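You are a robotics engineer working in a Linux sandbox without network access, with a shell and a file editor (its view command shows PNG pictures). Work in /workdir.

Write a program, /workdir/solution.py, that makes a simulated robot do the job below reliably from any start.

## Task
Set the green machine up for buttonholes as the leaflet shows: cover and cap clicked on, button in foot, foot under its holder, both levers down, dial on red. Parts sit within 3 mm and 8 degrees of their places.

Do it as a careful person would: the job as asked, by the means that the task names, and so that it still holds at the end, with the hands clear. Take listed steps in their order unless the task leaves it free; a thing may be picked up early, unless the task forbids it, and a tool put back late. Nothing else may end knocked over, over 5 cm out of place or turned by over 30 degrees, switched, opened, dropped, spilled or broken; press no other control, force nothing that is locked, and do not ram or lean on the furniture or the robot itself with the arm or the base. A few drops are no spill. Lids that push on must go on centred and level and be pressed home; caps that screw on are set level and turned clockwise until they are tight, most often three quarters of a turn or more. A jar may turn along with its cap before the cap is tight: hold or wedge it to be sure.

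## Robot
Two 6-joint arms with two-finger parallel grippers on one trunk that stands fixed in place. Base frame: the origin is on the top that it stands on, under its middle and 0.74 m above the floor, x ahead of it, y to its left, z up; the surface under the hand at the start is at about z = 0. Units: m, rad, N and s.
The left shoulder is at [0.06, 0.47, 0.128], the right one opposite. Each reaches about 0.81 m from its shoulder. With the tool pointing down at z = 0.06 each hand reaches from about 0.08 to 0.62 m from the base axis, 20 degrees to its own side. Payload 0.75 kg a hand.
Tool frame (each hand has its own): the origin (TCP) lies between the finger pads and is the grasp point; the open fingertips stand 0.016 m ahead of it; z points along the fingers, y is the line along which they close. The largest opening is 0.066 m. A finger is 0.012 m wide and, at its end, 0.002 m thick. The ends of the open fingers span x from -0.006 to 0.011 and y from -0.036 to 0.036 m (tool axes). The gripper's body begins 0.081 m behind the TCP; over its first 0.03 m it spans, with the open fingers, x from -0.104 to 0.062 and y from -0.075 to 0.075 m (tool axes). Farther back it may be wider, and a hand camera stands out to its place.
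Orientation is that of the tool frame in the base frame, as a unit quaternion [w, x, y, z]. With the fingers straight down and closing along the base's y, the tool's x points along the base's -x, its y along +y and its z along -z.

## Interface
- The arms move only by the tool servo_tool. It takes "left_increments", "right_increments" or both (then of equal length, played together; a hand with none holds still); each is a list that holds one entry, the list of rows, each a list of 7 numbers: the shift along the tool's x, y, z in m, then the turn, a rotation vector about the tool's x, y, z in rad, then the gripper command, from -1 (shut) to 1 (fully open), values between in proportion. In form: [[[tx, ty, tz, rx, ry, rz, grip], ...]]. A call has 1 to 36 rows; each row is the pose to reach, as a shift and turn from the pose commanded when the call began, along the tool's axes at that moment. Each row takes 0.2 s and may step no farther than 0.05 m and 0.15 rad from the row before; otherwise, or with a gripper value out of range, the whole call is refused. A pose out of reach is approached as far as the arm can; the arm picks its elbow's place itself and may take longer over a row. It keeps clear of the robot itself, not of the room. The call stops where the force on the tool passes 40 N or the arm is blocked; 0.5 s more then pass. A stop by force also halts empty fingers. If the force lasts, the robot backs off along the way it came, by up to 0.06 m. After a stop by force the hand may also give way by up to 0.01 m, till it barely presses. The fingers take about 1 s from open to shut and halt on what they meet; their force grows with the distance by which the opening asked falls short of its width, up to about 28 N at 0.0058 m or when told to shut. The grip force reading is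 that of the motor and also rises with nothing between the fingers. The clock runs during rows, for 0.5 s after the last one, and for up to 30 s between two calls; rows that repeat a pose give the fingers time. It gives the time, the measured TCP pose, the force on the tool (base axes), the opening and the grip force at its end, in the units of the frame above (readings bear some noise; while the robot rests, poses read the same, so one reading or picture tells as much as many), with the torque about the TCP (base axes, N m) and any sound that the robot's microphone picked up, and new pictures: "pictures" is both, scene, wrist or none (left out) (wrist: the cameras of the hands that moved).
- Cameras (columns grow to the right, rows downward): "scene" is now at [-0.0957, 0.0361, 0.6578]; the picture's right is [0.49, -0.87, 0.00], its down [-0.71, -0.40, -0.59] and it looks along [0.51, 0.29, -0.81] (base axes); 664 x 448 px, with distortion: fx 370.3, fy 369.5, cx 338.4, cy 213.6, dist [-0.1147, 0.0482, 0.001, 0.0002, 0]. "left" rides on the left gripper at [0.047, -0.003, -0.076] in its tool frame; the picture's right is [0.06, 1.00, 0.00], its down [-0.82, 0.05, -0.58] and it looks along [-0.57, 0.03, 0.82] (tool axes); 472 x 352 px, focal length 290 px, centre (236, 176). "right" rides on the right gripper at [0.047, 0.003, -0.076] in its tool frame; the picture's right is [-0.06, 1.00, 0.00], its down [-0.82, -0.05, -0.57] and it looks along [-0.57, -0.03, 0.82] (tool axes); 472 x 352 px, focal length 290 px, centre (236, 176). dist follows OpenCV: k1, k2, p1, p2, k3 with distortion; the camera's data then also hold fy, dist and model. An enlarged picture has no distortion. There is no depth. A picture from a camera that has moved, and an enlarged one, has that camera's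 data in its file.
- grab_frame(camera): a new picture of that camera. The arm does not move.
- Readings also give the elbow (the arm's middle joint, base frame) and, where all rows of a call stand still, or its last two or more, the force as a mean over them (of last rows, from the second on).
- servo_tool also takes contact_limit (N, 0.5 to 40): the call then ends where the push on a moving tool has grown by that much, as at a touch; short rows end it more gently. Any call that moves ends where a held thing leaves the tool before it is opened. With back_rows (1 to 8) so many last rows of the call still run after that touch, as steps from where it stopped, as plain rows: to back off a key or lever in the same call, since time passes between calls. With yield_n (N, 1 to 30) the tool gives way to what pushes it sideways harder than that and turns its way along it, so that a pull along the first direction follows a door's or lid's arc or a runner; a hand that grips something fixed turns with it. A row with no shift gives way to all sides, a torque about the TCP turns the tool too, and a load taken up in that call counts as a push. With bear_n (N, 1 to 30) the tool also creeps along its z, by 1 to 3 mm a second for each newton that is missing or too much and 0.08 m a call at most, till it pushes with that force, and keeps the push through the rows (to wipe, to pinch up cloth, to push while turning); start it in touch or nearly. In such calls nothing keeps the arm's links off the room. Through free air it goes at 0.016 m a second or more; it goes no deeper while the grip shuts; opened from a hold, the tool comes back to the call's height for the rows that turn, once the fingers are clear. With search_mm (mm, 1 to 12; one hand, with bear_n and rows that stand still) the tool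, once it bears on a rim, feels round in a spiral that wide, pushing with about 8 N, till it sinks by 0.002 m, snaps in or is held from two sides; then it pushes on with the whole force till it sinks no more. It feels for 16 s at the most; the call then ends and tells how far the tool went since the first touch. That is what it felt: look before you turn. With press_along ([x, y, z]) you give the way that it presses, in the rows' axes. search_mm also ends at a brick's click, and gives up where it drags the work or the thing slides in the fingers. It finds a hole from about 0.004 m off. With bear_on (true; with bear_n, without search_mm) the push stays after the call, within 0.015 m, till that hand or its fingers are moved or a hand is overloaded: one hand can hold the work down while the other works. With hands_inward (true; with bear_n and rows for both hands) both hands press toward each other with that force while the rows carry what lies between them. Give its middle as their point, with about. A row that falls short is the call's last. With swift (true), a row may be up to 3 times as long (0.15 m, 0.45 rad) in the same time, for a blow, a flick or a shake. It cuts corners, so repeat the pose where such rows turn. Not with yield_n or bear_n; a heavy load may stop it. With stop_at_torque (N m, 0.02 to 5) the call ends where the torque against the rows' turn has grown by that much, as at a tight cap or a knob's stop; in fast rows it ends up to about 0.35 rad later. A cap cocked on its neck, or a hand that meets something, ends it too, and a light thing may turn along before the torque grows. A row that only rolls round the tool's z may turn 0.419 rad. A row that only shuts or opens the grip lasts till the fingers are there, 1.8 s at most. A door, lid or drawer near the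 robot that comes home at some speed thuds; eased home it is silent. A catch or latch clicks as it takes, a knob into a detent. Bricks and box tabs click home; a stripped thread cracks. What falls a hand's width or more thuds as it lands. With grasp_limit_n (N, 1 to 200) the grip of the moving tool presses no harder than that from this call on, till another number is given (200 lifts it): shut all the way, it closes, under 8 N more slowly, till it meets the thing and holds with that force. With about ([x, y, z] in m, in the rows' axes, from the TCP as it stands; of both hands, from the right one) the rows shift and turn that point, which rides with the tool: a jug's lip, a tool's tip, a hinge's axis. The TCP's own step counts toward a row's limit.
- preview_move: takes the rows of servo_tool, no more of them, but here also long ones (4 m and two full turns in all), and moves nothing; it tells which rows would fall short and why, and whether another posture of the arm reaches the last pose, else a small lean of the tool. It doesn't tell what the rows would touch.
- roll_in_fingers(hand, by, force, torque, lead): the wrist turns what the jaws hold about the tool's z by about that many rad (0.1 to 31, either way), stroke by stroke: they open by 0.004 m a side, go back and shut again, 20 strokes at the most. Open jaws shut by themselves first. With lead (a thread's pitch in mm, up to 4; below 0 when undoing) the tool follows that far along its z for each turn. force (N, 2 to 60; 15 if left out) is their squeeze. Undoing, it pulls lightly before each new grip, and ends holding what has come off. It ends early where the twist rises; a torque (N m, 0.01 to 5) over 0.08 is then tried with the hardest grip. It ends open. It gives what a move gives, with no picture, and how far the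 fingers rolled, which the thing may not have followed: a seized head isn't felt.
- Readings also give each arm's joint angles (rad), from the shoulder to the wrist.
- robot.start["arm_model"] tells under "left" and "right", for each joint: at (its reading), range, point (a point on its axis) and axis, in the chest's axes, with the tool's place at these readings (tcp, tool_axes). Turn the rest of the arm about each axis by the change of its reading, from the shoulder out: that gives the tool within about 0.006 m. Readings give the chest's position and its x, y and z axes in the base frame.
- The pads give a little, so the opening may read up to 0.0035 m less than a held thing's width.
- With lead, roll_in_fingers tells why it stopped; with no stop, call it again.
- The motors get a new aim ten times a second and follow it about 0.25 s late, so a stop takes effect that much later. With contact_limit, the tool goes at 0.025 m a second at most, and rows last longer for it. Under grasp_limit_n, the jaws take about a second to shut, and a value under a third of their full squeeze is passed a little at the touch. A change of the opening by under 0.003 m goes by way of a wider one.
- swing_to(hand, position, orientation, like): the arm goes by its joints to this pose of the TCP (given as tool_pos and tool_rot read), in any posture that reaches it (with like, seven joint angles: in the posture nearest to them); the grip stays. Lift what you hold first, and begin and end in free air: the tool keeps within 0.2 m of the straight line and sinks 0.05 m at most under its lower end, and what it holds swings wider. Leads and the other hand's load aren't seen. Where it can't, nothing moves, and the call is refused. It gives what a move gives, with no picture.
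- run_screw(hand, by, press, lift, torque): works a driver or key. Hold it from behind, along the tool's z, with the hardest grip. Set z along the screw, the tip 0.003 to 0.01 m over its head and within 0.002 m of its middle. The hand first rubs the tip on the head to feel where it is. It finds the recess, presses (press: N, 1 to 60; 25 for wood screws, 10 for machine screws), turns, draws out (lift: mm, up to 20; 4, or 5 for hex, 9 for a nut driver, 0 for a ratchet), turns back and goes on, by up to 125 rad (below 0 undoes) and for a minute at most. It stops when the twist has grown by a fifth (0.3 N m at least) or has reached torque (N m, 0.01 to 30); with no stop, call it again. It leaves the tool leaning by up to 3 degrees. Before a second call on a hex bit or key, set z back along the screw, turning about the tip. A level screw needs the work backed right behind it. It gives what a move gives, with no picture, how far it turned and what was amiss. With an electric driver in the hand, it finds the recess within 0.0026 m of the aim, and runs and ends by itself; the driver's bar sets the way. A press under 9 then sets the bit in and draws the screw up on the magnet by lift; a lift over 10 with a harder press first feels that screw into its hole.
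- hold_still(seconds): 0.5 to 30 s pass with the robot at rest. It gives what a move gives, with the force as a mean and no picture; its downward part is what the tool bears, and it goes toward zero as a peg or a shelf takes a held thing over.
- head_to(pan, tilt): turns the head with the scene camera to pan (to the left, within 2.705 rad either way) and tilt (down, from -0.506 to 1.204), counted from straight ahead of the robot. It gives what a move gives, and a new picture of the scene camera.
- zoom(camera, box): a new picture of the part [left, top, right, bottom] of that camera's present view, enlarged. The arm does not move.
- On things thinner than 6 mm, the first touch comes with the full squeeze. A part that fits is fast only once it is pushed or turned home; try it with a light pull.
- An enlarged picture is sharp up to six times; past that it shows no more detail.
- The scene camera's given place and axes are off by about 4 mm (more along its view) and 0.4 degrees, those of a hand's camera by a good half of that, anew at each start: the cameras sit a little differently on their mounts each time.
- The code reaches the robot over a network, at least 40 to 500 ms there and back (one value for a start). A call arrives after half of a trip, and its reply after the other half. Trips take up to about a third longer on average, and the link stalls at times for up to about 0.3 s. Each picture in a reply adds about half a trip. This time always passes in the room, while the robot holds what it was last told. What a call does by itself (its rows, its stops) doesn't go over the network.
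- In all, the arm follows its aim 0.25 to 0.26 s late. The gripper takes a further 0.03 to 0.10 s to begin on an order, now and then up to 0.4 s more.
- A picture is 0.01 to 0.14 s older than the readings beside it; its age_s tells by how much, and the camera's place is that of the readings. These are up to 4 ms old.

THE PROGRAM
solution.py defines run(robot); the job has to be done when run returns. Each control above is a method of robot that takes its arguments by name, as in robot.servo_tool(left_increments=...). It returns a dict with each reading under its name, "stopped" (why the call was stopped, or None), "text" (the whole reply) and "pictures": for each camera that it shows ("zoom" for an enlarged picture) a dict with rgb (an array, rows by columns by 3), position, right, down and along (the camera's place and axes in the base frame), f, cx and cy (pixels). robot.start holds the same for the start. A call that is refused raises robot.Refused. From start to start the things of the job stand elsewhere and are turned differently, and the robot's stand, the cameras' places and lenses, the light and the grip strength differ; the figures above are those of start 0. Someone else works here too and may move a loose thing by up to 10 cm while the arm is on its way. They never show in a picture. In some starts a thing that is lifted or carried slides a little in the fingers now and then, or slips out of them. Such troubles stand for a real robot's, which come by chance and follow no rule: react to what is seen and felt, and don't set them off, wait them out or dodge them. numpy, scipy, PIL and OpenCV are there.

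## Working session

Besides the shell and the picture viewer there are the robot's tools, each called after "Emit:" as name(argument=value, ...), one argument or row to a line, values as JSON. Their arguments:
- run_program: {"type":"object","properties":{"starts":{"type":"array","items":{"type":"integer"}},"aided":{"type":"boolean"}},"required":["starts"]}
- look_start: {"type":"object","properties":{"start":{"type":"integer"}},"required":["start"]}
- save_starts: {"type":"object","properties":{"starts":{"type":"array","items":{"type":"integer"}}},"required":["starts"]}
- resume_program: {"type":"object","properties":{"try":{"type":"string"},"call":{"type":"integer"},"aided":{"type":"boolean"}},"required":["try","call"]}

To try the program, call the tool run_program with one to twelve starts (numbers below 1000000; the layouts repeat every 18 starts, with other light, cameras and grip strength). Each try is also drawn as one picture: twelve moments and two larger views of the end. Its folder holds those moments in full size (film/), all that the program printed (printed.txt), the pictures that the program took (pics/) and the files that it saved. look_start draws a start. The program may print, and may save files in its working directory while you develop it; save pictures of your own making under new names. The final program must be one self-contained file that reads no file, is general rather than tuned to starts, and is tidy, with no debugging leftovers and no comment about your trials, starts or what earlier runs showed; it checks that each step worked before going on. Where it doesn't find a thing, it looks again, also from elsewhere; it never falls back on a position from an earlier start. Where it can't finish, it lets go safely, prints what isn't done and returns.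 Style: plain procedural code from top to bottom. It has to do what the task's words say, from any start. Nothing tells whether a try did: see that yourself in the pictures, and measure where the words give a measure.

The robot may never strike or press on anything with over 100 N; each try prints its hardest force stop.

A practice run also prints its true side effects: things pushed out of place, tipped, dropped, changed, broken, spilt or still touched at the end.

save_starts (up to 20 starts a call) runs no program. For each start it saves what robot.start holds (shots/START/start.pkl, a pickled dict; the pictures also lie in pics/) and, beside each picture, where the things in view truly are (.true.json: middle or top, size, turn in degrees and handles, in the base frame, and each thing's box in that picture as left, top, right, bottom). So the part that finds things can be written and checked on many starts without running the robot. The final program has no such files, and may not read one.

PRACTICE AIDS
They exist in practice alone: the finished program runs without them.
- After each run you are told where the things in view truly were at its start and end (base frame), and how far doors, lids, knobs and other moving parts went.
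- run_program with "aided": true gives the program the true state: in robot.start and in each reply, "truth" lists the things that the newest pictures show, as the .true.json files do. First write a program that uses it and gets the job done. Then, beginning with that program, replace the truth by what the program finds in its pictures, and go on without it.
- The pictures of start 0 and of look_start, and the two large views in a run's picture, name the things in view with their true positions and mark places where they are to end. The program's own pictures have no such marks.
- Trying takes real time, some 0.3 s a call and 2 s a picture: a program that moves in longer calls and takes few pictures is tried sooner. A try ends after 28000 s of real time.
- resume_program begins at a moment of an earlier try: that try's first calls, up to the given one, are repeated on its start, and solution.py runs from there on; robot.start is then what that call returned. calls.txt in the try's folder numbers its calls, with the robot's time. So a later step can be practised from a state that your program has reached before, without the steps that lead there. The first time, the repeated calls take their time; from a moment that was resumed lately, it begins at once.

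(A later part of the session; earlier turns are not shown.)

```bash
cd /workdir; cat src/h_move.py src/i_look.py
```

```text
# ---------------------------------------------------------------- moving the arms
# An arm has three sets of joint angles: the commanded ones ('aim'), those that its motors read ('q'),
# and the true ones, which lie 'off' the read ones by what its camera has found out.

robot = None
arms = {}
things = {}
sounds = []
misses = []
done = []

PLAY = np.array([3, 12, 7, 3, 4, 4]) * 0.001
MOST_LAG = np.array([12, 40, 28, 20, 20, 20]) * 0.001
OFF_DOUBT = np.r_[np.array([1.2, 1.1, 1.1, 2.8, 2.2, 2.4]) * DEG, 0.005, 0.005]
MOUNT = {'left': pose(np.array([46.93, -2.88, -75.5]) * MM, np.array([-28.03, -26.43, 83.61]) * DEG),
         'right': pose(np.array([46.92, 2.83, -75.8]) * MM, np.array([-26.85, -28.50, 90.23]) * DEG)}
PARKED = np.array([0, -0.4, 1.5, 0, 1.9, 0])


class Trouble(Exception):
    """A step that did not work."""


def tool_moves(hand, q):
    """How the tool's place and turn change with each joint."""
    twists = joint_twists(hand, q)
    return np.vstack([twists[:3] + np.cross(twists[3:].T, links(hand, q)[-1][:3, 3]).T, twists[3:]])


def take_readings(reply):
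    for hand, arm in arms.items():
        if hand + '_joint angles' in reply:
            q = np.delete(reply[hand + '_joint angles'], 2) * MIRROR[hand]
            T, turn = links(hand, q)[-1], Rotation.from_quat(np.roll(reply[hand + '_tool_rot'], -1)).as_matrix()
            weights = np.repeat([10, 1.3], 3)
            moves = tool_moves(hand, q) * weights[:, None]
            miss = np.r_[reply[hand + '_tool_pos'] - T[:3, 3], turn_of(turn @ T[:3, :3].T)] * weights
            arm['q'] = q + np.linalg.solve(moves.T @ moves + np.eye(6), moves.T @ miss)
            arm['gap'] = reply[hand + '_finger_gap']
    for heard in re.findall('heard: (.*)', reply.get('text') or ''):
        sounds.extend(re.findall('[a-z]+', heard))
    return reply


def sag(q):
    """How far the read angles hang from the commanded ones under the arm's weight, and how its friction grows with it."""
    lever = 0.61 * np.sin(q[1] + ELBOW_SET) + 0.39 * np.sin(q[1] + q[2])
    lever += 0.09 * (np.sin(q[1] + q[2]) * np.cos(q[4]) + np.cos(q[1] + q[2]) * np.cos(q[3]) * np.sin(q[4]))
    return np.array([0, 25 * lever - 3, 2, 0, 1, 0]) * 0.001, np.array([1, 0.33 + abs(lever), 1, 1, 1, 1])


def lag_of(hand):
    """How far friction holds the read angles back now."""
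    hang, growth = sag(arms[hand]['q'])
    return (arms[hand]['q'] - arms[hand]['aim'] - hang) / growth


def aim_for(q, lag):
    hang, growth = sag(q)
    return q - hang - growth * lag


def true_joints(hand, q=None):
    return np.r_[arms[hand]['q'] if q is None else q, 0, 0] + arms[hand]['off']


def tool_pose(hand):
    return links(hand, true_joints(hand))[-1]


def solve(hand, T, spare=0.05):
    """The read angles at which the tool truly has this pose; None if they are out of range."""
    off = arms[hand]['off']
    q = joints_for(hand, shifted(T, -np.r_[off[6:], 0]))
    if q is not None:
        q = q - off[:6]
        if (q > JOINT_LOW + spare).all() and (q < JOINT_HIGH - spare).all() and q[4] > 0.3 and abs(q[3]) < 2.7:
            return q
    return None


def command(hand, aims):
    """Sends the commanded angles row by row. Tells whether the arm was stopped."""
    arm = arms[hand]
    aims = [a + (b - a) * (k + 1) / count for a, b in zip([arm['aim']] + aims, aims)
            for count in [steps_between(hand, a, b, 0.043)] for k in range(count)]
    while aims:
        start, rows = inv(links(hand, arm['aim'])[-1]), []
        for aim in aims[:36]:
            step = start @ links(hand, aim)[-1]
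            rows.append([*step[:3, 3].tolist(), *turn_of(step).tolist(), float(arm['grip'])])
            if np.linalg.norm(rows[-1][3:6]) > 2.6:
                break
        reply = take_readings(robot.servo_tool(**{hand + '_increments': [rows]}))
        arm['aim'], aims = aims[len(rows) - 1], aims[len(rows):]
        stopped = reply['stopped'] or 'out of reach' in reply['text']
        if "robot's body" in reply['text']:
            arm['barred'].append(arm['q'])
        if stopped:
            aim_anew(hand)
        if arm['load'] and arm['grip'] == -1 and arm['gap'] < max(arm['width'] - 0.006, 0.002):
            name = arm['load']
            if arm['gap'] > 0.002:
                arm['width'] = arm['gap'] + 0.001
                raise Trouble('the %s slid through the fingers' % name)
            arm['load'] = None
            del things[name]
            raise Trouble('the %s slipped out of the fingers' % name)
        if stopped:
            return True
    return False


def aim_anew(hand):
    """After a stop the commanded pose is not known; this commands the arm to where it is."""
    arm = arms[hand]
    arm['aim'] = aim_for(arm['q'], 0)
    T = links(hand, arm['aim'])[-1]
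    try:
        take_readings(robot.swing_to(hand=hand, position=T[:3, 3].tolist(), like=np.insert(arm['aim'] * MIRROR[hand], 2, 0).tolist(),
                                     orientation=np.roll(Rotation.from_matrix(T[:3, :3]).as_quat(), 1).tolist()))
    except robot.Refused:
        arm['aim'] = arm['q']


def follow(hand, path, learn=True):
    """Leads the read angles along a path; each joint's command runs ahead by what its friction holds it back."""
    arm = arms[hand]
    lag = lag_of(hand)
    turned_at, before, way, aims = arm['q'].copy(), arm['q'], np.zeros(6), []
    busy = np.abs(np.array(path) - before).max(0) > 0.0003
    for q in path:
        new_way = np.where(busy & (np.abs(q - before) > 1e-6), np.sign(q - before), way)
        turned_at = np.where(new_way != way, before, turned_at)
        new_lag = np.where(new_way > 0, arm['behind'], np.where(new_way < 0, arm['ahead'], lag))
        if not aims and np.abs(new_lag - lag).max() > 0.003:
            aims.append(aim_for(before, new_lag))
        before, way, lag = q, new_way, new_lag
        aims.append(aim_for(q, lag))
    stopped = command(hand, aims + aims[-1:])
    if learn and not stopped:
        stuck = (arm['q'] - turned_at) * way < 0.0004
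        seen = np.clip(lag_of(hand) - 0.15 * PLAY * way * stuck, -MOST_LAG, MOST_LAG)
        arm['behind'] = np.where(way > 0, seen, np.where(way < 0, np.minimum(arm['behind'], seen - 0.5 * PLAY), arm['behind']))
        arm['ahead'] = np.where(way < 0, seen, np.where(way > 0, np.maximum(arm['ahead'], seen + 0.5 * PLAY), arm['ahead']))
    return stopped


def gap_between(A, B):
    """How far two poses are apart: distance and angle."""
    return np.linalg.norm(A[:3, 3] - B[:3, 3]), np.linalg.norm(turn_of(inv(A) @ B))


def line_to(hand, T, step, start=None):
    """The read angles along a straight line of the tool; None if a part of it is out of range."""
    start = tool_pose(hand) if start is None else start
    far, angle = gap_between(start, T)
    count, turn = int(max(far / step, angle / (4 * step), 0.01)) + 1, turn_of(T @ inv(start))
    path = [solve(hand, shifted(turned(start, turn * k, start[:3, 3]), (T - start)[:3, 3] * k), 0.02) for k in np.arange(count + 1) / count]
    if any(q is None for q in path) or np.abs(np.diff(path, axis=0)).max() > 0.5:
        return None
    return path[1:]


def glide(hand, T, speed=0.05, learn=True):
    path = line_to(hand, T, speed * 0.2)
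    if path is None:
        raise Trouble('a straight move is out of reach')
    return follow(hand, path, learn)


def trim(hand, T, point):
    """Corrects a small sideways miss of a point of the tool with the joints that have least friction."""
    arm, now = arms[hand], tool_pose(hand)
    weights, costs = np.array([5, 5, 0.5, 0.1, 0.1, 0.15]), np.array([0.6, 30, 30, 0.15, 0.15, 0.15])
    moves = tool_moves(hand, true_joints(hand))
    moves[:3] += np.cross(moves[3:].T, now[:3, :3] @ point).T
    moves *= weights[:, None]
    miss = np.r_[apply(T - now, point), turn_of(T @ inv(now))] * weights
    step = np.linalg.solve(moves.T @ moves + np.diag(costs ** 2), moves.T @ miss)
    way, lag, before = np.sign(step) * (np.abs(step) > 0.0005), lag_of(hand), arm['q']
    slack = lag - np.where(way > 0, np.minimum(arm['behind'], lag), np.where(way < 0, np.maximum(arm['ahead'], lag), lag))
    command(hand, [arm['aim'] + step * np.abs(way) + slack] * 4)
    seen = np.clip(lag_of(hand) - 0.2 * PLAY * way * ((arm['q'] - before) * way < 0.0004), -MOST_LAG, MOST_LAG)
    arm['behind'] = np.where(way > 0, 0.4 * arm['behind'] + 0.6 * seen, arm['behind'])
    arm['ahead'] = np.where(way < 0, 0.4 * arm['ahead'] + 0.6 * seen, arm['ahead'])


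def settle(hand, T, within=0.0006, point=TIP, height=0.0015):
    """Brings a point of the tool to its place in free air and corrects what the soft joints leave."""
    for k in range(10):
        miss = apply(T - tool_pose(hand), point)
        if k < 3 and (np.hypot(*miss[:2]) > 0.003 or abs(miss[2]) > height or gap_between(tool_pose(hand), T)[1] > 1.5 * DEG):
            if glide(hand, T):
                raise Trouble('the hand met something')
        elif within * max(1, k / 5) < np.hypot(*miss[:2]) < 0.005:
            trim(hand, T, point)
        else:
            break


def dip_step(hand, point, depth):
    """The turn of the shoulder alone that lowers a point of the tool by depth, and how far it takes it sideways."""
    twist = joint_twists(hand, true_joints(hand))[:, 1]
    motion = twist[:3] + np.cross(twist[3:], apply(tool_pose(hand), point))
    return np.eye(6)[1] * depth / -motion[2], motion * (1, 1, 0) * depth / -motion[2]


def dip(hand, depth, point=TIP):
    """Lowers or raises the tool a little with one joint, which keeps its line best."""
    step, count = dip_step(hand, point, depth)[0], int(abs(depth) / 0.002) + 1
    return follow(hand, [arms[hand]['q'] + step * (k + 1) / count for k in range(count)], learn=False)


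def relax(hand):
    """Takes back what the commands run ahead of joints that something holds up."""
    lag = lag_of(hand)
    if (np.abs(lag) > 2.2 * PLAY).any():
        command(hand, [aim_for(arms[hand]['q'], np.clip(lag, -0.7 * PLAY, 0.7 * PLAY))] * 2)


def rise(hand, height):
    """Lifts the tool straight off what it touches."""
    goal = apply(tool_pose(hand), TIP)[2] + height
    for _ in range(3):
        if (rest := goal - apply(tool_pose(hand), TIP)[2]) > 0.3 * height:
            dip(hand, -rest - 0.001)


def come_down(hand, T, above, within, point=TIP):
    """Brings the tool exactly over a pose that may be in touch with something, and from there down to it."""
    settle(hand, shifted(T, above * Z - dip_step(hand, point, above)[1]), within, point)
    dip(hand, apply(tool_pose(hand) - T, point)[2], point)
    for _ in range(2):
        if (rest := apply(tool_pose(hand) - T, point)[2]) > 0.0007:
            command(hand, [arms[hand]['aim'] + dip_step(hand, point, min(rest, 0.002))[0]] * 2)


def set_gap(hand, gap):
    arms[hand]['grip'] = float(np.clip(2 * gap / WIDEST - 1, -1, 1))
    command(hand, [arms[hand]['aim']])


# ---------------------------------------------------------------- finding a free way

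def hand_balls(hand, gap=None):
    arm = arms[hand]
    rows = [BODY, finger_balls(arm['gap'] if gap is None else gap)]
    return np.vstack(rows + ([moved_balls(arm['hold'], part_balls(arm['load']))] if arm['load'] else []))


def obstacles(but=()):
    held = [arm['load'] for arm in arms.values()]
    return [(SHAPES[name], T) for name, T in things.items() if name not in but and name not in held]


def off_segment(points, a, b):
    share = np.clip((points - a) @ (b - a) / ((b - a) @ (b - a)), 0, 1)
    return np.linalg.norm(points - a - np.outer(share, b - a), axis=1)


def room_at(hand, q, balls, around_it, table=0.0):
    """How far each ball of the hand, and last the arm as a whole, is from anything else.
    The wrist also keeps off the line above the shoulder, where the arm would change its posture,
    and the arm keeps off the angles at which it has been stopped."""
    frames = links(hand, true_joints(hand, q))
    shoulder, elbow, wrist = (frames[k][:3, 3] for k in (1, 2, 4))
    balls = moved_balls(frames[-1], balls)
    arm = arm_balls(hand, true_joints(hand, q))
    room = room_for(np.vstack([balls, arm[3:]]), around_it, table)
    body = balls[balls[:, 3] < 0.03]
    own = min((off_segment(body[:, :3], shoulder, elbow) - body[:, 3]).min() - 0.03,
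              (off_segment(body[:, :3], elbow, wrist + 0.2 * (elbow - wrist)) - body[:, 3]).min() - 0.02,
              (wrist - shoulder) @ frames[0][:3, 0] - 0.055,
              (np.linalg.norm(apply(links(hand, q)[-1], GUARD[:, :3]) - SHOULDER[hand] + 0.09 * Z, axis=1) - GUARD[:, 3]).min(),
              *(0.1 * np.abs(q - barred).max() - 0.005 for barred in arms[hand]['barred']))
    return np.r_[room[:len(balls)], min(room[len(balls):].min(), own)]


def steps_between(hand, a, b, step):
    middle = links(hand, (a + b) / 2)[-1]
    far, angle = np.add(gap_between(links(hand, a)[-1], middle), gap_between(middle, links(hand, b)[-1]))
    return int(max(far / step, angle / (3.3 * step), np.abs(b - a).max() / (4 * step))) + 1


def route(hand, goal, margin, effort):
    """Waypoints of joint angles that lead to the goal clear of everything; None if so many random tries find none."""
    start, balls, around_it = arms[hand]['q'], hand_balls(hand), obstacles()
    ends = [(links(hand, q)[-1], room_at(hand, q, balls, around_it).min()) for q in (start, goal)]

    def free(a, b):
        count = steps_between(hand, a, b, 0.015)
        for k in sorted(range(1, count + 1), key=lambda k: -(k & -k)):
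            q = a + (b - a) * k / count
            T = links(hand, q)[-1]
            need = min([margin] + [room - 0.002 + 0.12 * np.dot(gap_between(T, end), (1, 0.15)) for end, room in ends])
            if room_at(hand, q, balls, around_it).min() < need:
                return False
        return True

    def retreats(end):
        T, ways = links(hand, true_joints(hand, end))[-1], [[end]]
        for direction in (Z, -T[:3, 2], unit(Z - T[:3, 2])):
            way = [end]
            for far in (0.03, 0.06, 0.1, 0.15, 0.21):
                q = solve(hand, shifted(T, far * direction))
                if q is None or np.abs(q - way[-1]).max() > 0.8 or not free(way[-1], q):
                    break
                way = way + [q]
                ways.append(way)
        drawn_in = np.r_[end[0], PARKED[1:5], end[5]]
        return ways + [way + [drawn_in] for way in sorted(ways, key=len)[-2:] if free(way[-1], drawn_in)]

    def shortened(way):
        short = []
        while len(way) > 1:
            way = way[next((i for i in range(len(way) - 1, 1, -1) if free(way[0], way[i])), 1):]
            short.append(way[0])
        return short

    if free(start, goal):
        return [goal]
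    trees, chance = [retreats(start), retreats(goal)], np.random.default_rng(0)
    for out, back in sorted(((a, b) for a in trees[0] for b in trees[1]), key=lambda pair: len(pair[0] + pair[1]))[1:]:
        if free(out[-1], back[-1]):
            return shortened(out + back[::-1])
    low, high = np.minimum(start, goal), np.maximum(start, goal)
    for k in range(effort):
        wide = 0.3 + k / 600
        q = chance.uniform(np.maximum(low - wide, np.maximum(JOINT_LOW + 0.05, [-9, -9, 0.5, -2.7, 0.3, -9])), np.minimum(high + wide, JOINT_HIGH - 0.05))
        mine, other = (min(tree, key=lambda way: np.abs(way[-1] - q).sum()) for tree in (trees[k % 2], trees[1 - k % 2]))
        q = mine[-1] + (q - mine[-1]) * min(1, chance.choice([0.15, 0.4, 1.0]) / np.abs(q - mine[-1]).max())
        if free(mine[-1], q):
            trees[k % 2].append(mine + [q])
            if free(q, other[-1]):
                return shortened((mine + [q] + other[::-1])[::-1 if k % 2 else 1])
    return None


def travel(hand, goal):
    """Moves the arm through free air to these read angles."""
    step = 0.028 if arms[hand]['load'] else 0.036
    way = route(hand, goal, 0.022, 300) or route(hand, goal, 0.012, 600) or route(hand, goal, 0.006, 1500)
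    if way is None:
        raise Trouble('no free way for the %s arm' % hand)
    way = [arms[hand]['q']] + way
    marks = np.cumsum([0] + [steps_between(hand, a, b, step) for a, b in zip(way, way[1:])])
    shares = np.r_[0.4, np.arange(1.1, marks[-1] - 1.2), marks[-1] - 0.7, marks[-1] - 0.2, marks[-1]] if marks[-1] > 2 else np.arange(1, 4) * marks[-1] / 3
    if follow(hand, list(np.array([np.interp(shares, marks, angles) for angles in np.transpose(way)]).T)):
        arms[hand]['barred'].append(arms[hand]['q'])
        raise Trouble('the %s arm was stopped on its way' % hand)
    if np.abs(arms[hand]['q'] - goal).max() > 0.08:
        aim_anew(hand)
        raise Trouble('the %s arm fell short of its goal' % hand)


def park(hand):
    if np.abs(arms[hand]['q'] - PARKED).max() > 0.1:
        travel(hand, PARKED)


def go(hand, T):
    """Moves the tool through free air to a pose, once the other arm is out of the way."""
    other, goal = OTHER[hand], solve(hand, T, 0.02)
    if goal is None:
        raise Trouble('a pose is out of reach')
    if abs(tool_pose(other)[1, 3]) < 0.3 or abs(links(other, arms[other]['q'])[4][1, 3]) < 0.3:
        park(other)
    travel(hand, goal)


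# ---------------------------------------------------------------- looking

def aim_view(hand, view):
    arm = arms[hand]
    view['camera'] = tool_pose(hand) @ arm['mount']
    view['screens'] = obstacles(('stands', 'others'))
    if arm['load']:
        view['screens'].append((SHAPES[arm['load']], tool_pose(hand) @ arm['hold']))


def find_mount(hand, picture):
    """Finds how the hand's camera sits, from the fingers that it sees."""
    arm, view, shape = arms[hand], make_view(picture, MOUNT[hand]), fingers(arms[hand]['gap'])
    free = freedoms(MOUNT[hand][:3, 3], (0.002, 0.002, 0.003), 0.004, MOUNT[hand][:3, :3])
    T, met = fit(view, shape, np.eye(4), free, 26, spread(view, shape, np.eye(4), free, 40), 8)[:2]
    if met > arm['mount_met']:
        arm.update(mount=inv(T) @ MOUNT[hand], mount_met=met)


def hand_view(hand, picture=None):
    """A picture of the hand's camera, with the fingers masked."""
    arm, picture = arms[hand], picture or take_readings(robot.grab_frame(camera=hand))['pictures'][hand]
    if arm['mount_met'] < 0.85 and arm['grip'] == 1 and not done:
        find_mount(hand, picture)
    view = make_view(picture, np.eye(4))
    aim_view(hand, view)
    view['mask'] = covered(view, [(fingers(arm['gap']), tool_pose(hand))])
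    return view


def start_up(given):
    global robot
    robot = given
    things.clear()
    things['stands'] = np.eye(4)
    misses.clear()
    done.clear()
    for hand in OTHER:
        arms[hand] = {'off': np.zeros(8), 'behind': -PLAY, 'ahead': PLAY, 'load': None, 'barred': []}
    take_readings(robot.start)
    for hand, arm in arms.items():
        arm.update(aim=arm['q'], seen_at=arm['q'], grip=min(1.0, 2 * arm['gap'] / WIDEST - 1), mount=MOUNT[hand], mount_met=0.5)
        hand_view(hand, robot.start['pictures'].get(hand))


def sight(hand, view, name, own=np.zeros((6, 0)), least=0.5, turns=0, starts=40):
    """Fits a thing that may be off by its own freedoms, and turned any way if turns are to be tried.
    If it shows, both its pose and the arm's true angles are put right. Gives how well it fits."""
    arm, shape, T = arms[hand], SHAPES[name], things[name]
    middle = outline(view, shape, T)[0]
    if len(middle) < 24:
        return 0.0
    drift = 0.04 + 0.12 * min(np.abs(arm['q'] - arm['seen_at']).max(), 1.0)
    root = np.linalg.cholesky(arm['doubt'] + np.diag((OFF_DOUBT * drift) ** 2))
    free = np.hstack([-np.hstack([joint_twists(hand, true_joints(hand)), np.eye(6)[:, :2]]) @ root, own])
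    reach = np.clip(3 * np.linalg.norm(pixel_motion(view, middle.mean(0, keepdims=True), free)[0], 2), 10, 110)
    found, met, x, doubt = fit(view, shape, T, free, reach, spread(view, shape, T, free, starts), 4 + starts // 30)
    if turns and met > 0.2:
        T = T @ pose(turn=Z * yaw_of(inv(found) @ best_turn(view, shape, found, turns)[0]))
        found, met, x, doubt = refine([view], shape, T, free, x)
    if met >= least:
        arm.update(off=arm['off'] + root @ x[:8], doubt=root @ doubt[:8, :8] @ root.T, seen_at=arm['q'])
        things[name] = displaced(T, own @ x[8:])
        nudge(hand, things[name] @ inv(found) @ view['camera'] @ inv(arm['mount']))
        aim_view(hand, view)
    return met


def nudge(hand, T):
    """Takes this for the tool's true pose."""
    for _ in range(2):
        now = tool_pose(hand)
        miss = np.r_[(T - now)[:3, 3], turn_of(T @ inv(now))]
        arms[hand]['off'] = arms[hand]['off'] + np.r_[np.linalg.solve(tool_moves(hand, true_joints(hand)), miss), 0, 0]


def scene_view(pan=0.45, tilt=0.98):
    picture = take_readings(robot.head_to(pan=pan, tilt=tilt))['pictures']['scene']
    return make_view(picture, camera_of(picture))


def enlarged(wide, place, f=1150):
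    """The part of the scene camera's view round a place, enlarged."""
    size = np.array(wide['rgb'].shape[1::-1])
    part = np.round(size * wide['f'] / f)
    low = np.clip(project(wide, place) - part / 2, 0, size - part).astype(int)
    picture = robot.zoom(camera='scene', box=[*low.tolist(), *(low + part).astype(int).tolist()])['pictures']['zoom']
    return make_view(picture, camera_of(picture))


def table_view(wide, more=()):
    return stitched(wide, [enlarged(wide, (x, y, 0)) for x, y in ((0.12, 0.1), (0.14, 0.38), (0.38, 0.14), (0.38, 0.42))] + list(more))


def find_fixtures():
    """Finds the machine and the leaflet. Gives a sharp view of the table."""
    for pan, tilt in ((0.45, 0.98), (0.3, 0.85), (0.6, 0.8)):
        wide = scene_view(pan, tilt)
        machine, met = seek_fixture(wide, 'machine', (0.2, 0.46), (-0.1, 0.21))
        if met > 0.45:
            break
    else:
        raise Trouble('the machine was not found')
    view = table_view(wide, [enlarged(wide, apply(machine, (0.06, -0.075, 0.15)), 950)])
    things['machine'] = fit(cropped(view, SHAPES['machine'], machine, 30), SHAPES['machine'], machine, level_freedoms(machine, 0.004, 0.02), 16)[0]
    things['others'] = things['machine']
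    for name in CONTROLS:
        set_control(name, 0)
    wide.update(mask=covered(wide, [(SHAPES['machine'], things['machine'])], 2), cache={})
    leaflet, met = seek_fixture(wide, 'leaflet', (0.45, 0.71), (0.1, 0.46), LEAFLET_SLANT)
    if met > 0.45:
        things['leaflet'] = leaflet
    return view


def loose_parts():
    return [name for name in PARTS if name not in done and name not in [arm['load'] for arm in arms.values()]]


def unplaced_parts():
    return [name for name in loose_parts() if name not in things]


def on_machine(name):
    return things[name][2, 3] > 0.03


def lose(name):
    """Notes that a part is not where it was thought to be."""
    misses.append((name, things.pop(name)[:3, 3]))
    return Trouble('the %s is not where it was' % name)


def stands_on(upper, lower):
    return upper != lower and distances(SHAPES[lower], apply(inv(things[lower]), things[upper][None, :3, 3] + 0.001 * Z))[0] < 0.004


def find_parts(view, names, allowed=on_table, strictness=1.0):
    """Seeks these parts all over a view."""
    for name in names:
        T, met = seek(view, name, {other: T for other, T in things.items() if other not in ('stands', 'others')}, allowed)
        if met > strictness * SURE.get(name, 0.47):
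            things[name] = T
    for name in names:
        if name in things and 'cover' in things and things[name][2, 3] < MM and stands_on(name, 'cover'):
            things[name] = pose(on_level(view, project(view, things[name][:3, 3]), 2.5 * MM), things[name][:3, :3])
    on_rest = [name for name in LEVELS if name in things and abs(things[name][2, 3] - 14 * MM) < MM]
    if set(on_rest) & set(names):
        if len(on_rest) == 2:
            x, y, _ = (things['felt'] - things['button'])[:3, 3]
            things['rest'] = pose(turn=Z * np.arctan2(-x, y))
        if 'rest' in things:
            things['rest'] = pose(things[on_rest[0]][:3, 3], things['rest'][:3, :3]) @ pose((0, 0.0623 * (on_rest[0] == 'button'), -14 * MM))


def look_at_machine(hand, place, heading, lean):
    """Takes the tool to a pose by the machine (mm, degrees) if it can. Gives the view and whether the machine showed in it."""
    T = things['machine'] @ pose(np.array(place) * MM, tool_axes(heading * DEG, lean * DEG))
    q = solve(hand, T)
    if q is None or room_at(hand, q, hand_balls(hand), obstacles()).min() < 0.01:
        return None, False
    go(hand, T)
    view = hand_view(hand)
    return view, sight(hand, view, 'machine', least=0.58, starts=180) >= 0.58


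def get_bearings(hand):
    """Finds out how the arm's true angles lie off the read ones, by looking at the machine."""
    lookouts = {'left': [((-75, 45, 150), 140, -25), ((-45, 70, 200), -55, 20), ((-75, -10, 140), 180, -40)],
                'right': [((-85, -190, 200), -140, -35), ((-70, -170, 270), 50, 20), ((20, -170, 310), -135, -25)]}
    seen = set()
    arms[hand]['doubt'] = np.diag(OFF_DOUBT ** 2)
    for lookout in lookouts[hand] * 2:
        if len(seen) < 2 and lookout not in seen and look_at_machine(hand, *lookout)[1]:
            seen.add(lookout)
    if not seen:
        raise Trouble('the %s hand did not see the machine' % hand)


def search():
    """Seeks the parts whose places are not known with the hand's camera, behind the machine and all over the table."""
    for lookout in (((116, 88, 300), -45, 15), ((150, 40, 330), -70, 25), ((0, 130, 250), -20, 0), ((0, 300, 250), 0, 0),
                    ((-90, 60, 250), -60, 0), ((-130, 230, 250), -90, 0), ((-70, 400, 250), 30, 0)):
        if unplaced_parts() and (view := look_at_machine('left', *lookout)[0]):
            find_parts(view, unplaced_parts())


def gone(view, name):
    """Whether the view shows that a part no longer stands where it did."""
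    shape, T = SHAPES[name], things[name]
    part = {**cropped(view, shape, T, 30), 'screens': obstacles(('stands', 'others'))}
    return not on_machine(name) and shown(part, shape, T) > 0.6 and fit(part, shape, T, level_freedoms(T, 0.004, 0.03), 12, tries=2)[1] < 0.48


def survey():
    """Looks whether the loose parts stand where they did, and seeks those that do not. For one that shows nowhere
    for sure the likeliest place is taken at which the hand has not yet looked in vain."""
    for hand in OTHER:
        park(hand)
    view = table_view(scene_view())
    for name in loose_parts():
        if name in things and gone(view, name):
            del things[name]
    find_parts(view, unplaced_parts())
    search()
    for name in unplaced_parts():
        vain = np.array([place for other, place in misses if other == name] + [(9, 9, 9)])
        find_parts(view, [name], lambda places: on_table(places) & (np.linalg.norm(places[:, None] - vain, axis=2).min(1) > 0.02), 0.6)
```

```bash
cd /workdir; cat dev/base3.py dev/pl.py; cat src/j_plan.py
```

```text
import pickle, time, traceback, builtins
np.set_printoptions(suppress=True, precision=1, linewidth=200)
LOG = []
TRUTH = {}
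NAMES={'basket':'black bobbin basket','bobbin':'plastic bobbin','cover':'smoked well cover','cam':'yellow buttonhole cam','spindle':'long spool spindle','felt':'red felt washer','reel':'silk reel','cap':'reel cap','foot':'grey sliding foot','button':'coat button','rest':'small parts rest'}
NPIC = [0]; SAID = set(); CALLS = [0]
DETAIL = open('detail.txt', 'w')
def dbg(*a): builtins.print(*a, file=DETAIL, flush=True)
def print(*a): builtins.print(*a); dbg('PRINT', *a)
_tr = take_readings
def take_readings(reply):
    LAST[0] = reply
    odd = [l for l in (reply.get('text') or '').split('\n') if l and not l.startswith(('t:', 'left_', 'right_', 'chest', 'head', 'left joints', 'right joints')) and 'truth' not in l and 'camera' not in l and 'picture' not in l and l.strip() != 'taken' and l not in SAID]
    SAID.update(l for l in odd if 'so far' in l)
    if odd: dbg('    !', reply.get('t'), ' | '.join(odd)[:330])
    truth = reply.get('truth') or []
    truth = truth if isinstance(truth, dict) else {t['name']: t for t in truth}
    for n, full in NAMES.items():
        if full in truth and full in TRUTH and n != CUR[0] and np.linalg.norm(np.subtract(truth[full]['centre'], TRUTH[full]['centre'])) > 0.003 and n not in done:
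            print(f"MOVED {n} during {CUR[0]} t={reply.get('t')} from {np.array(TRUTH[full]['centre'])*1000} {TRUTH[full]['yaw']} to {np.array(truth[full]['centre'])*1000} {truth[full]['yaw']} tilt {truth[full].get('tilt')}")
    TRUTH.update(truth)
    return _tr(reply)
LAST = [None]; CUR = [None]
_command = command
def command(hand, aims):
    e = dict(kind='cmd', hand=hand, q0=arms[hand]['q'], aims=np.array(aims)); LOG.append(e)
    try: return _command(hand, aims)
    finally: e.update(q=arms[hand]['q'], stopped=LAST[0].get('stopped'), gap=arms[hand]['gap'], text=LAST[0].get('text'))
_hand_view = hand_view
def hand_view(hand, picture=None):
    if picture is not None:
        v = _hand_view(hand, picture); dbg('mount', hand, round(arms[hand]['mount_met'], 2), (apply(inv(arms[hand]['mount']), TIP) - apply(inv(MOUNT[hand]), TIP)) * 1000); return v
    reply = take_readings(robot.grab_frame(camera=hand))
    picture = reply['pictures'][hand]
    ok, jpg = cv2.imencode('.png', picture['rgb'])
    LOG.append(dict(kind='pic', n=NPIC[0], hand=hand, png=jpg, pic={k: v for k, v in picture.items() if k != 'rgb'}, arm={k: v for k, v in arms[hand].items()}, things=dict(things), truth=dict(TRUTH), t=reply.get('t'), machine=SHAPES['machine']['edges'], done=list(done)))
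    NPIC[0] += 1
    return _hand_view(hand, picture)
def after(hand):
    e = next(e for e in LOG[::-1] if e['kind'] == 'pic'); e['arm2'] = dict(arms[hand]); e['things2'] = dict(things)
def tr(name):
    t = TRUTH.get(NAMES.get(name))
    if not t: return ''
    c = np.array(t['centre'][:2]) - OFFS[0]
    return f"truth {c*1000} z{t['foot_top_z'][0]*1000:.0f} yaw{(t['yaw']+270)%360-180:.0f} tilt{t['tilt']}"
OFFS = [np.zeros(2)]
_ff = find_fixtures
def find_fixtures():
    v = _ff(); m = things['machine'][:2, 3]
    OFFS[0] = np.array([0.3038, 0.0321]) + np.round((m - (0.3038, 0.0321)) / 0.05) * 0.05 - m
    dbg('machine', show(things['machine']), 'offs', OFFS[0] * 1000); return v
_fp = find_parts
def find_parts(view, names, *a):
    _fp(view, names, *a); names and dbg('  find', [(n, (things[n][:3, 3] * 1000).round().tolist() if n in things else None) for n in names])
_sight = sight
def sight(hand, view, name, *a, **k):
    T0 = tool_pose(hand); P0 = things[name]
    m = _sight(hand, view, name, *a, **k); after(hand)
    dbg(f'  #{NPIC[0]-1} sight {name} {m:.2f} tool {(apply(tool_pose(hand)-T0,TIP))*1000} {np.degrees(gap_between(T0,tool_pose(hand))[1]):.1f}', '' if name == 'machine' else f'at {things[name][:3,3]*1000} {np.degrees(yaw_of(things[name])):.0f} {tr(name)}')
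    return m
_feel = feel
def feel(hand, view, *a):
    h0 = arms[hand]['hold']; m = _feel(hand, view, *a); after(hand); h = arms[hand]['hold']; P = part_pose(hand)
    dbg(f"  #{NPIC[0]-1} feel {float(m):.2f} gap {arms[hand]['gap']*1000:.1f} d {(h-h0)[:3,3]*1000} {np.degrees(turn_of(h@inv(h0)))} at {P[:3,3]*1000} yaw{np.degrees(yaw_of(P)):.0f} tilt{np.degrees(np.arccos(min(1,P[2,2]))):.1f} {tr(arms[hand]['load'])}")
    return m
def report(what, hand):
    name = arms[hand]['load']
    if name:
        P = part_pose(hand); d = (P - seat_of(name))[:3, 3]
        dbg(f"  {what} {d*1000 if np.linalg.norm(d) < 0.1 else P[:3,3]*1000} tilt {np.degrees(np.arccos(min(1,P[2,2]))):.1f}")
_dip = dip
def dip(hand, depth, *a):
    if depth > 0: report('over', hand)
    r = _dip(hand, depth, *a)
    if depth > 0: report('down', hand)
    return r
_stir = stir
def stir(hand, *a): _stir(hand, *a); report('stirred', hand)
_let_go = let_go
def let_go(hand, *a): report('release', hand); _let_go(hand, *a)
_take = take
def take(name, then):
    was = CUR[0]; CUR[0] = name; r = _take(name, then); dbg('  took', name, r, f'lean {lean_of(tool_pose(r[0]))/DEG:.0f}'); return r
_co = close_on
def close_on(hand, name, *a):
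    n = len(LOG); r = _co(hand, name, *a); gaps = [round(e['gap'] * 1000, 1) for e in LOG[n:] if e['kind'] == 'cmd' and len(e['aims']) == 1]
    if len(gaps) > 1: dbg('  CLOSE', name, r, gaps)
    return r
_fit = fit; METS = []
def fit(*a, **k):
    r = _fit(*a, **k); METS.append(round(r[1], 2)); return r
_cs = locate
def locate(hand, name):
    seat = things[name]; METS.clear(); r = _cs(hand, name)
    dbg(f'  #{NPIC[0]-1} seat {name} mets {METS} {None if r is None else show(inv(seat) @ r)} seat {seat[:3,3]*1000} {tr(name)}')
    return r
_gone = gone
def gone(view, name):
    METS.clear(); r = _gone(view, name)
    if r: dbg('  gone', name, METS, tr(name))
    return r
_rc = read_control
def read_control(hand, name):
    r = _rc(hand, name); after(hand)
    full = {'lifter': 'cream lifter lever', 'trip': 'red trip lever', 'dial': 'green pattern dial'}[name]
    dbg(f"  #{NPIC[0]-1} control {name} {r if r is None else round(r, 3)} truth {TRUTH.get(full, {}).get('now')}"); return r
_ds = do_step
def do_step(name, attempt):
    CUR[0] = name; dbg('==', name, 'call', CALLS[0], 'attempt', attempt)
    LOG.append(dict(kind='step', name=name, call=CALLS[0], attempt=attempt, arms={h: {**a, 'barred': list(a['barred'])} for h, a in arms.items()}, things=dict(things), done=list(done), machine=SHAPES['machine']['edges'], offs=OFFS[0], settings=dict(settings)))
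    _ds(name, attempt)
class Counting:
    def __init__(s, r): s.r = r
    def __getattr__(s, k):
        v = getattr(s.r, k)
        if k in ('start', 'Refused'): return v
        def call(**kw): CALLS[0] += 1; return v(**kw)
        return call
def resume(given, run_dir, step):
    global robot
    robot = Counting(given)
    e = next(e for e in pickle.load(open(f'/workdir/runs/{run_dir}/log.pkl', 'rb')) if e['kind'] == 'step' and e['name'] == step)
    arms.update(e['arms']); things.update(e['things']); done[:] = e['done']; SHAPES['machine'] = {**SHAPES['machine'], 'edges': e['machine']}; OFFS[0] = e['offs']; CALLS[0] = e['call']
    for a in arms.values(): a.setdefault('barred', []); a.setdefault('mount_met', 1)
    take_readings(given.start)
    settings.update(e.get('settings', dict.fromkeys(CONTROLS, 0)))
def show(T): return f"{(T[:3,3]*1000).round(1)} {np.degrees(turn_of(T)).round(1)}"
_run = run
def run(given):
    try: _run(Counting(given))
    except Exception: print(traceback.format_exc())
    finally: pickle.dump(LOG, open('log.pkl', 'wb'))

def rest_of(given, run_dir, step, last=None):
    try:
        resume(given, run_dir, step)
        del STEPS[STEPS.index(last or STEPS[-1]) + 1:]
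        do_steps()
        withdraw()
    except Exception: print(traceback.format_exc())
    finally: pickle.dump(LOG, open('log.pkl', 'wb'))
from tiles import *
import time,json
class R: pass
def setup(s):
    things.clear(); things['stands']=np.eye(4)
    for h in OTHER: arms[h]={'off':np.zeros(8),'q':PARKED.copy(),'load':None,'gap':.066}
    T={t['name']:t for t in json.load(open(f'/workdir/shots/{s}/pics/000_scene.true.json'))['things']}
    things['machine']=things['others']=machine_true(s)
    things.update({n:things['machine']@control_pose(n,0) for n in ('lifter','trip','dial')})
    for n in NAMES:
        P=true_pose(n,T)
        if P is not None: things[n]=P
    if 'leaflet' in things: things['leaflet']=things['leaflet']@LEAFLET_SLANT
    if s==15: things['spindle']=pose([.526,.04,0])
if __name__=='__main__':
  import tiles,dv
  for s in map(int,sys.argv[1:]):
    setup(s); out=[]; t0=time.time()
    for n in ['basket','bobbin','cover','cam','spindle','felt','reel','cap','foot','button']:
        if n in things:
          try:
            then=fitting_grips(n); p=plan_pick(n,then)
            txt=f"{n}[{len(placings(n))}]"+('X' if p is None else f"{p['hand'][0]}{p['grip'][2]}"+('' if p['grip'][3]==GRIPS[n][0] else '*'))
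            if p and not p['fits']:
                S=stand_for(n,p['hand'],inv(p['grasp'])@things[n],p['width'],then); txt+=f">({S[0,3]:.2f},{S[1,3]:.2f},{np.degrees(yaw_of(S)):.0f})"
          except Trouble as e: txt=f'{n}:noroom'
          out.append(txt)
        things[n]=seat_of(n)
    print(s,' '.join(out),f'{time.time()-t0:.0f}s',flush=True)


# ---------------------------------------------------------------- choosing grips and places

# Where the fingertips take a part, and how wide it is there (mm).
GRIPS = {'basket': ((0, 0, 9), 35), 'bobbin': ((0, 0, 8.5), 20), 'cover': ((-16.2, 0, 5.5), 26.2), 'cam': ((0, 0, 9.5), 35.4),
         'spindle': ((0, 0, 14), 26), 'felt': ((0, 0, 0), 28), 'reel': ((0, 0, 36), 29.4), 'cap': ((0, 0, 7.5), 16.2),
         'foot': ((-57, 0, 3.5), 21), 'button': ((0, 0, 0.8), 20)}
SIDES, ENDS, ALL_ROUND = (0, 180), (90, 270), range(0, 360, 20)
OTHER_GRIPS = {'foot': [(SIDES, (-18, 0, 0.8), 21), (SIDES, (26, 0, 0.8), 21), (ENDS, (-57.2, 0, 3.5), 16.3), (ENDS, (62.7, 0, 3.7), 5.5)],
               'cover': [(ENDS, (-16.2, 0, 5), 5.7)], 'spindle': [(ALL_ROUND, (0, 0, 72), 5.4)]}
KEYED = ('basket', 'cover', 'cam', 'foot')
FLAT_SIDED = ('cover', 'foot')

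# A part's place on the machine (the button's on the foot), the heights above it at which it enters and is let go, and from where it comes (mm).
SEATS = {'basket': ((0, 0, FLOOR), 4.4, 0, (-15, 0, 42)), 'bobbin': ((0, 0, FLOOR + 1.5), 12.5, 5.5, (-15, 0, 42)),
         'cover': ((0, 0, BED - 2.6), 2.7, 0, (-25, 0, 22)), 'cam': ((45.2, -96.1, TOP + 0.3), 10, 0, (0, 0, 30)),
         'spindle': ((47, -190, TOP - 12.5), 12.5, 0, (0, 0, 35)), 'felt': ((47, -190, TOP + 8.1), 69.4, 0, (0, 0, 90)),
         'reel': ((47, -190, TOP + 12.1), 65.4, 0, (0, 0, 85)), 'cap': ((47, -190, TOP + 66.1), 11.4, 0, (0, 0, 32)),
         'foot': ((71.9, 0, BED), 0.5, 0.8, (0, 65, 8)), 'button': ((49.5, 0, 2.9), 3.9, 9, (0, 15, 28))}

# The hands, headings and leans with which a part can be put on the machine, the best first.
AT_WELL = [('left', 180, -35), ('left', 180, -30), ('left', 180, -40)]
ON_TOP = [('right', heading, lean) for lean in (-25, -32) for heading in (-135, -150, -120, -165, -105, 180, -90)]
PLACINGS = {'basket': AT_WELL, 'bobbin': AT_WELL, 'cover': AT_WELL, 'foot': [('left', 180, -42), ('left', 180, -47)],
            'cam': [('left', heading, lean) for lean in (-35, -42) for heading in (120, 135, 105, 150, 90, 165, 75)] + ON_TOP,
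            'spindle': ON_TOP, 'felt': ON_TOP, 'reel': ON_TOP, 'cap': ON_TOP,
            'button': [('left', heading, lean) for lean in (-35, -32, -29, -26) for heading in (60, 65, 70, 75, 80)]}
BENEATH = {'bobbin': ['basket'], 'felt': ['spindle'], 'button': ['foot']}
CATCHES = {'cover': 2.5, 'cap': 15}
HOVER, SPARE_GAP = 0.05, 0.013


def seat_of(name):
    return things['foot' if name == 'button' else 'machine'] @ pose(np.array(SEATS[name][0]) * MM)


def seat_ways(name):
    """The heights over its seat at which a part enters and is let go, and the way from the seat to where it comes from."""
    _, entry, release, away = SEATS[name]
    return entry * MM, release * MM, things['machine'][:3, :3] @ away * MM


def tip_pose(point, heading, lean):
    """The tool's pose with the lowest part of the fingertips at a point (mm, degrees)."""
    tip = TIP + X * 2.5 * MM * np.clip(lean / 25, -1, 1)
    return pose(np.array(point) * MM, tool_axes(heading * DEG, lean * DEG)) @ pose(-tip)


def heading_of(T):
    return np.arctan2(-T[0, 1], T[1, 1])


def lean_of(T):
    return np.arctan2(-T[2, 0], -T[2, 2])


def backed(T, by=HOVER):
    return T @ pose(-Z * by)


def leeway(hand, poses, gaps, but=(), spare=0.1):
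    """How much more room than it needs the empty hand has at these poses; the need grows from the fingertips backward."""
    qs = [solve(hand, T, spare) for T in poses]
    if any(q is None or q[2] < JOINT_LOW[2] + 2 * spare for q in qs) or np.abs(np.diff(qs + qs[:1], axis=0)[:-1]).max(initial=0) > 0.9:
        return -1.0
    balls, around_it = np.vstack([BODY, *map(finger_balls, np.atleast_1d(gaps))]), obstacles(but)
    need = np.r_[np.clip(0.14 * (0.01 - balls[:, 2]), 0, 0.01), 0.01]
    return min((room_at(hand, q, balls, around_it, -0.007) - need).min() for q in qs)


def pick_room(hand, name, grasp, width, but=()):
    return leeway(hand, [grasp, backed(grasp, 0.02), backed(grasp), shifted(grasp, 0.03 * Z)], (width, width + SPARE_GAP), (name, *but))


def placings(name):
    """Those of a part's placings for which there is room now."""
    (point, width), (entry, release, away), found = GRIPS[name], seat_ways(name), []
    for hand, heading, lean in PLACINGS[name]:
        T = seat_of(name) @ tip_pose(point, heading, lean)
        poses = [shifted(T, by) for by in (Z * release, Z * max(entry, release), away)]
        found.append((min(leeway(hand, poses, (width + 4) * MM, [name] + BENEATH.get(name, [])), 0), (hand, heading, lean)))
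    least = max(max(room for room, _ in found) - (0.0012 if name == 'button' else 0.004), -0.008)
    return [way for room, way in found if room >= least]


def best_pick(name, place, grips, but=()):
    """Of these grips (hand, heading on the part, lean, point, width), the best at a place; with its worth."""
    best = (-1.0, None)
    for rank, (hand, heading, lean, point, width) in enumerate(grips):
        grasp = place @ tip_pose(point, heading, lean)
        room = pick_room(hand, name, grasp, width * MM, but)
        if room > -0.001:
            q = solve(hand, grasp)
            worth = 1 + min(room, 0.004) * 150 - 0.3 * rank / len(grips) - 0.1 * abs(q[3]) - 0.04 * np.abs(q - arms[hand]['q']).sum()
            if name in LEVELS:
                worth += 200 * np.clip(leeway(hand, [shifted(grasp, -0.003 * Z)], (width * MM, width * MM + 0.006), [name]), -0.004, 0)
            pick = {'hand': hand, 'grasp': grasp, 'point': np.array(point) * MM, 'width': width * MM, 'grip': grips[rank]}
            best = max(best, (worth, pick), key=lambda find: find[0])
    return best


def fitting_grips(name):
    """The grips on a part with which it can be put on the machine."""
    ways = placings(name)
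    if not ways:
        raise Trouble('no room to put the %s on the machine' % name)
    if name not in KEYED:
        ways = [(hand, heading, lean) for hand, lean in dict.fromkeys(way[::2] for way in ways) for heading in range(0, 360, 15)]
    return [way + GRIPS[name] for way in ways]


def free_places(name, near):
    """Poses at which a part could stand on the table, clear of the rest, the nearest to a point first."""
    places, around_it = np.mgrid[0.1:0.42:0.03, -0.15:0.46:0.03, 0:1].reshape(3, -1).T, obstacles([name])
    places = places[room_for(np.column_stack([places + 0.005 * Z, np.zeros(len(places))]), around_it, -1) > 0.045]
    for place in places[np.argsort(np.linalg.norm(places - near, axis=1))]:
        for turn in (0, -45, 45, -90, 90) if name in KEYED else (0,):
            T = pose(place, Z * turn * DEG)
            if room_for(moved_balls(T, part_balls(name)), around_it, -1).min() > 0.02:
                yield T


def stand_for(name, hand, hold, width, then):
    """Where a part that is held so can be put down and, if grips are given, be taken again with one of them."""
    near = (0.25, 0.36, 0) if not then else (0.19, -0.03, 0) if 'right' in (hand, then[0][0]) else (0.22, 0.2, 0)
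    for _, T in zip(range(120), free_places(name, near)):
        turns = [T] if name in KEYED else [T @ pose(turn=Z * a * DEG) for a in range(0, 360, 30)]
        room, T = max(((min(pick_room(hand, name, turn @ inv(hold), width), 0.002), turn) for turn in turns), key=lambda find: find[0])
        if room > 0 and (not then or best_pick(name, T, then)[0] > 0.9):
            return T
    return None


def plan_pick(name, then):
    """A grip for a part: one of the wanted ones if it can be had, else one from which they can be reached."""
    pick = best_pick(name, things[name], then)[1]
    if pick:
        return {**pick, 'fits': True}
    for headings, point, width in [(SIDES if name in FLAT_SIDED else ALL_ROUND, *GRIPS[name])] + OTHER_GRIPS.get(name, []):
        for hand in OTHER:
            grips = [(hand, heading, lean, point, width) for lean in (-12, 0, -25, 15, -38, 30) for heading in headings]
            while pick := best_pick(name, things[name], grips)[1]:
                if stand_for(name, hand, inv(pick['grasp']) @ things[name], pick['width'], then) is not None:
                    return {**pick, 'fits': False}
                grips = [grip for grip in grips if grip[2] != pick['grip'][2]]
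    return None
```

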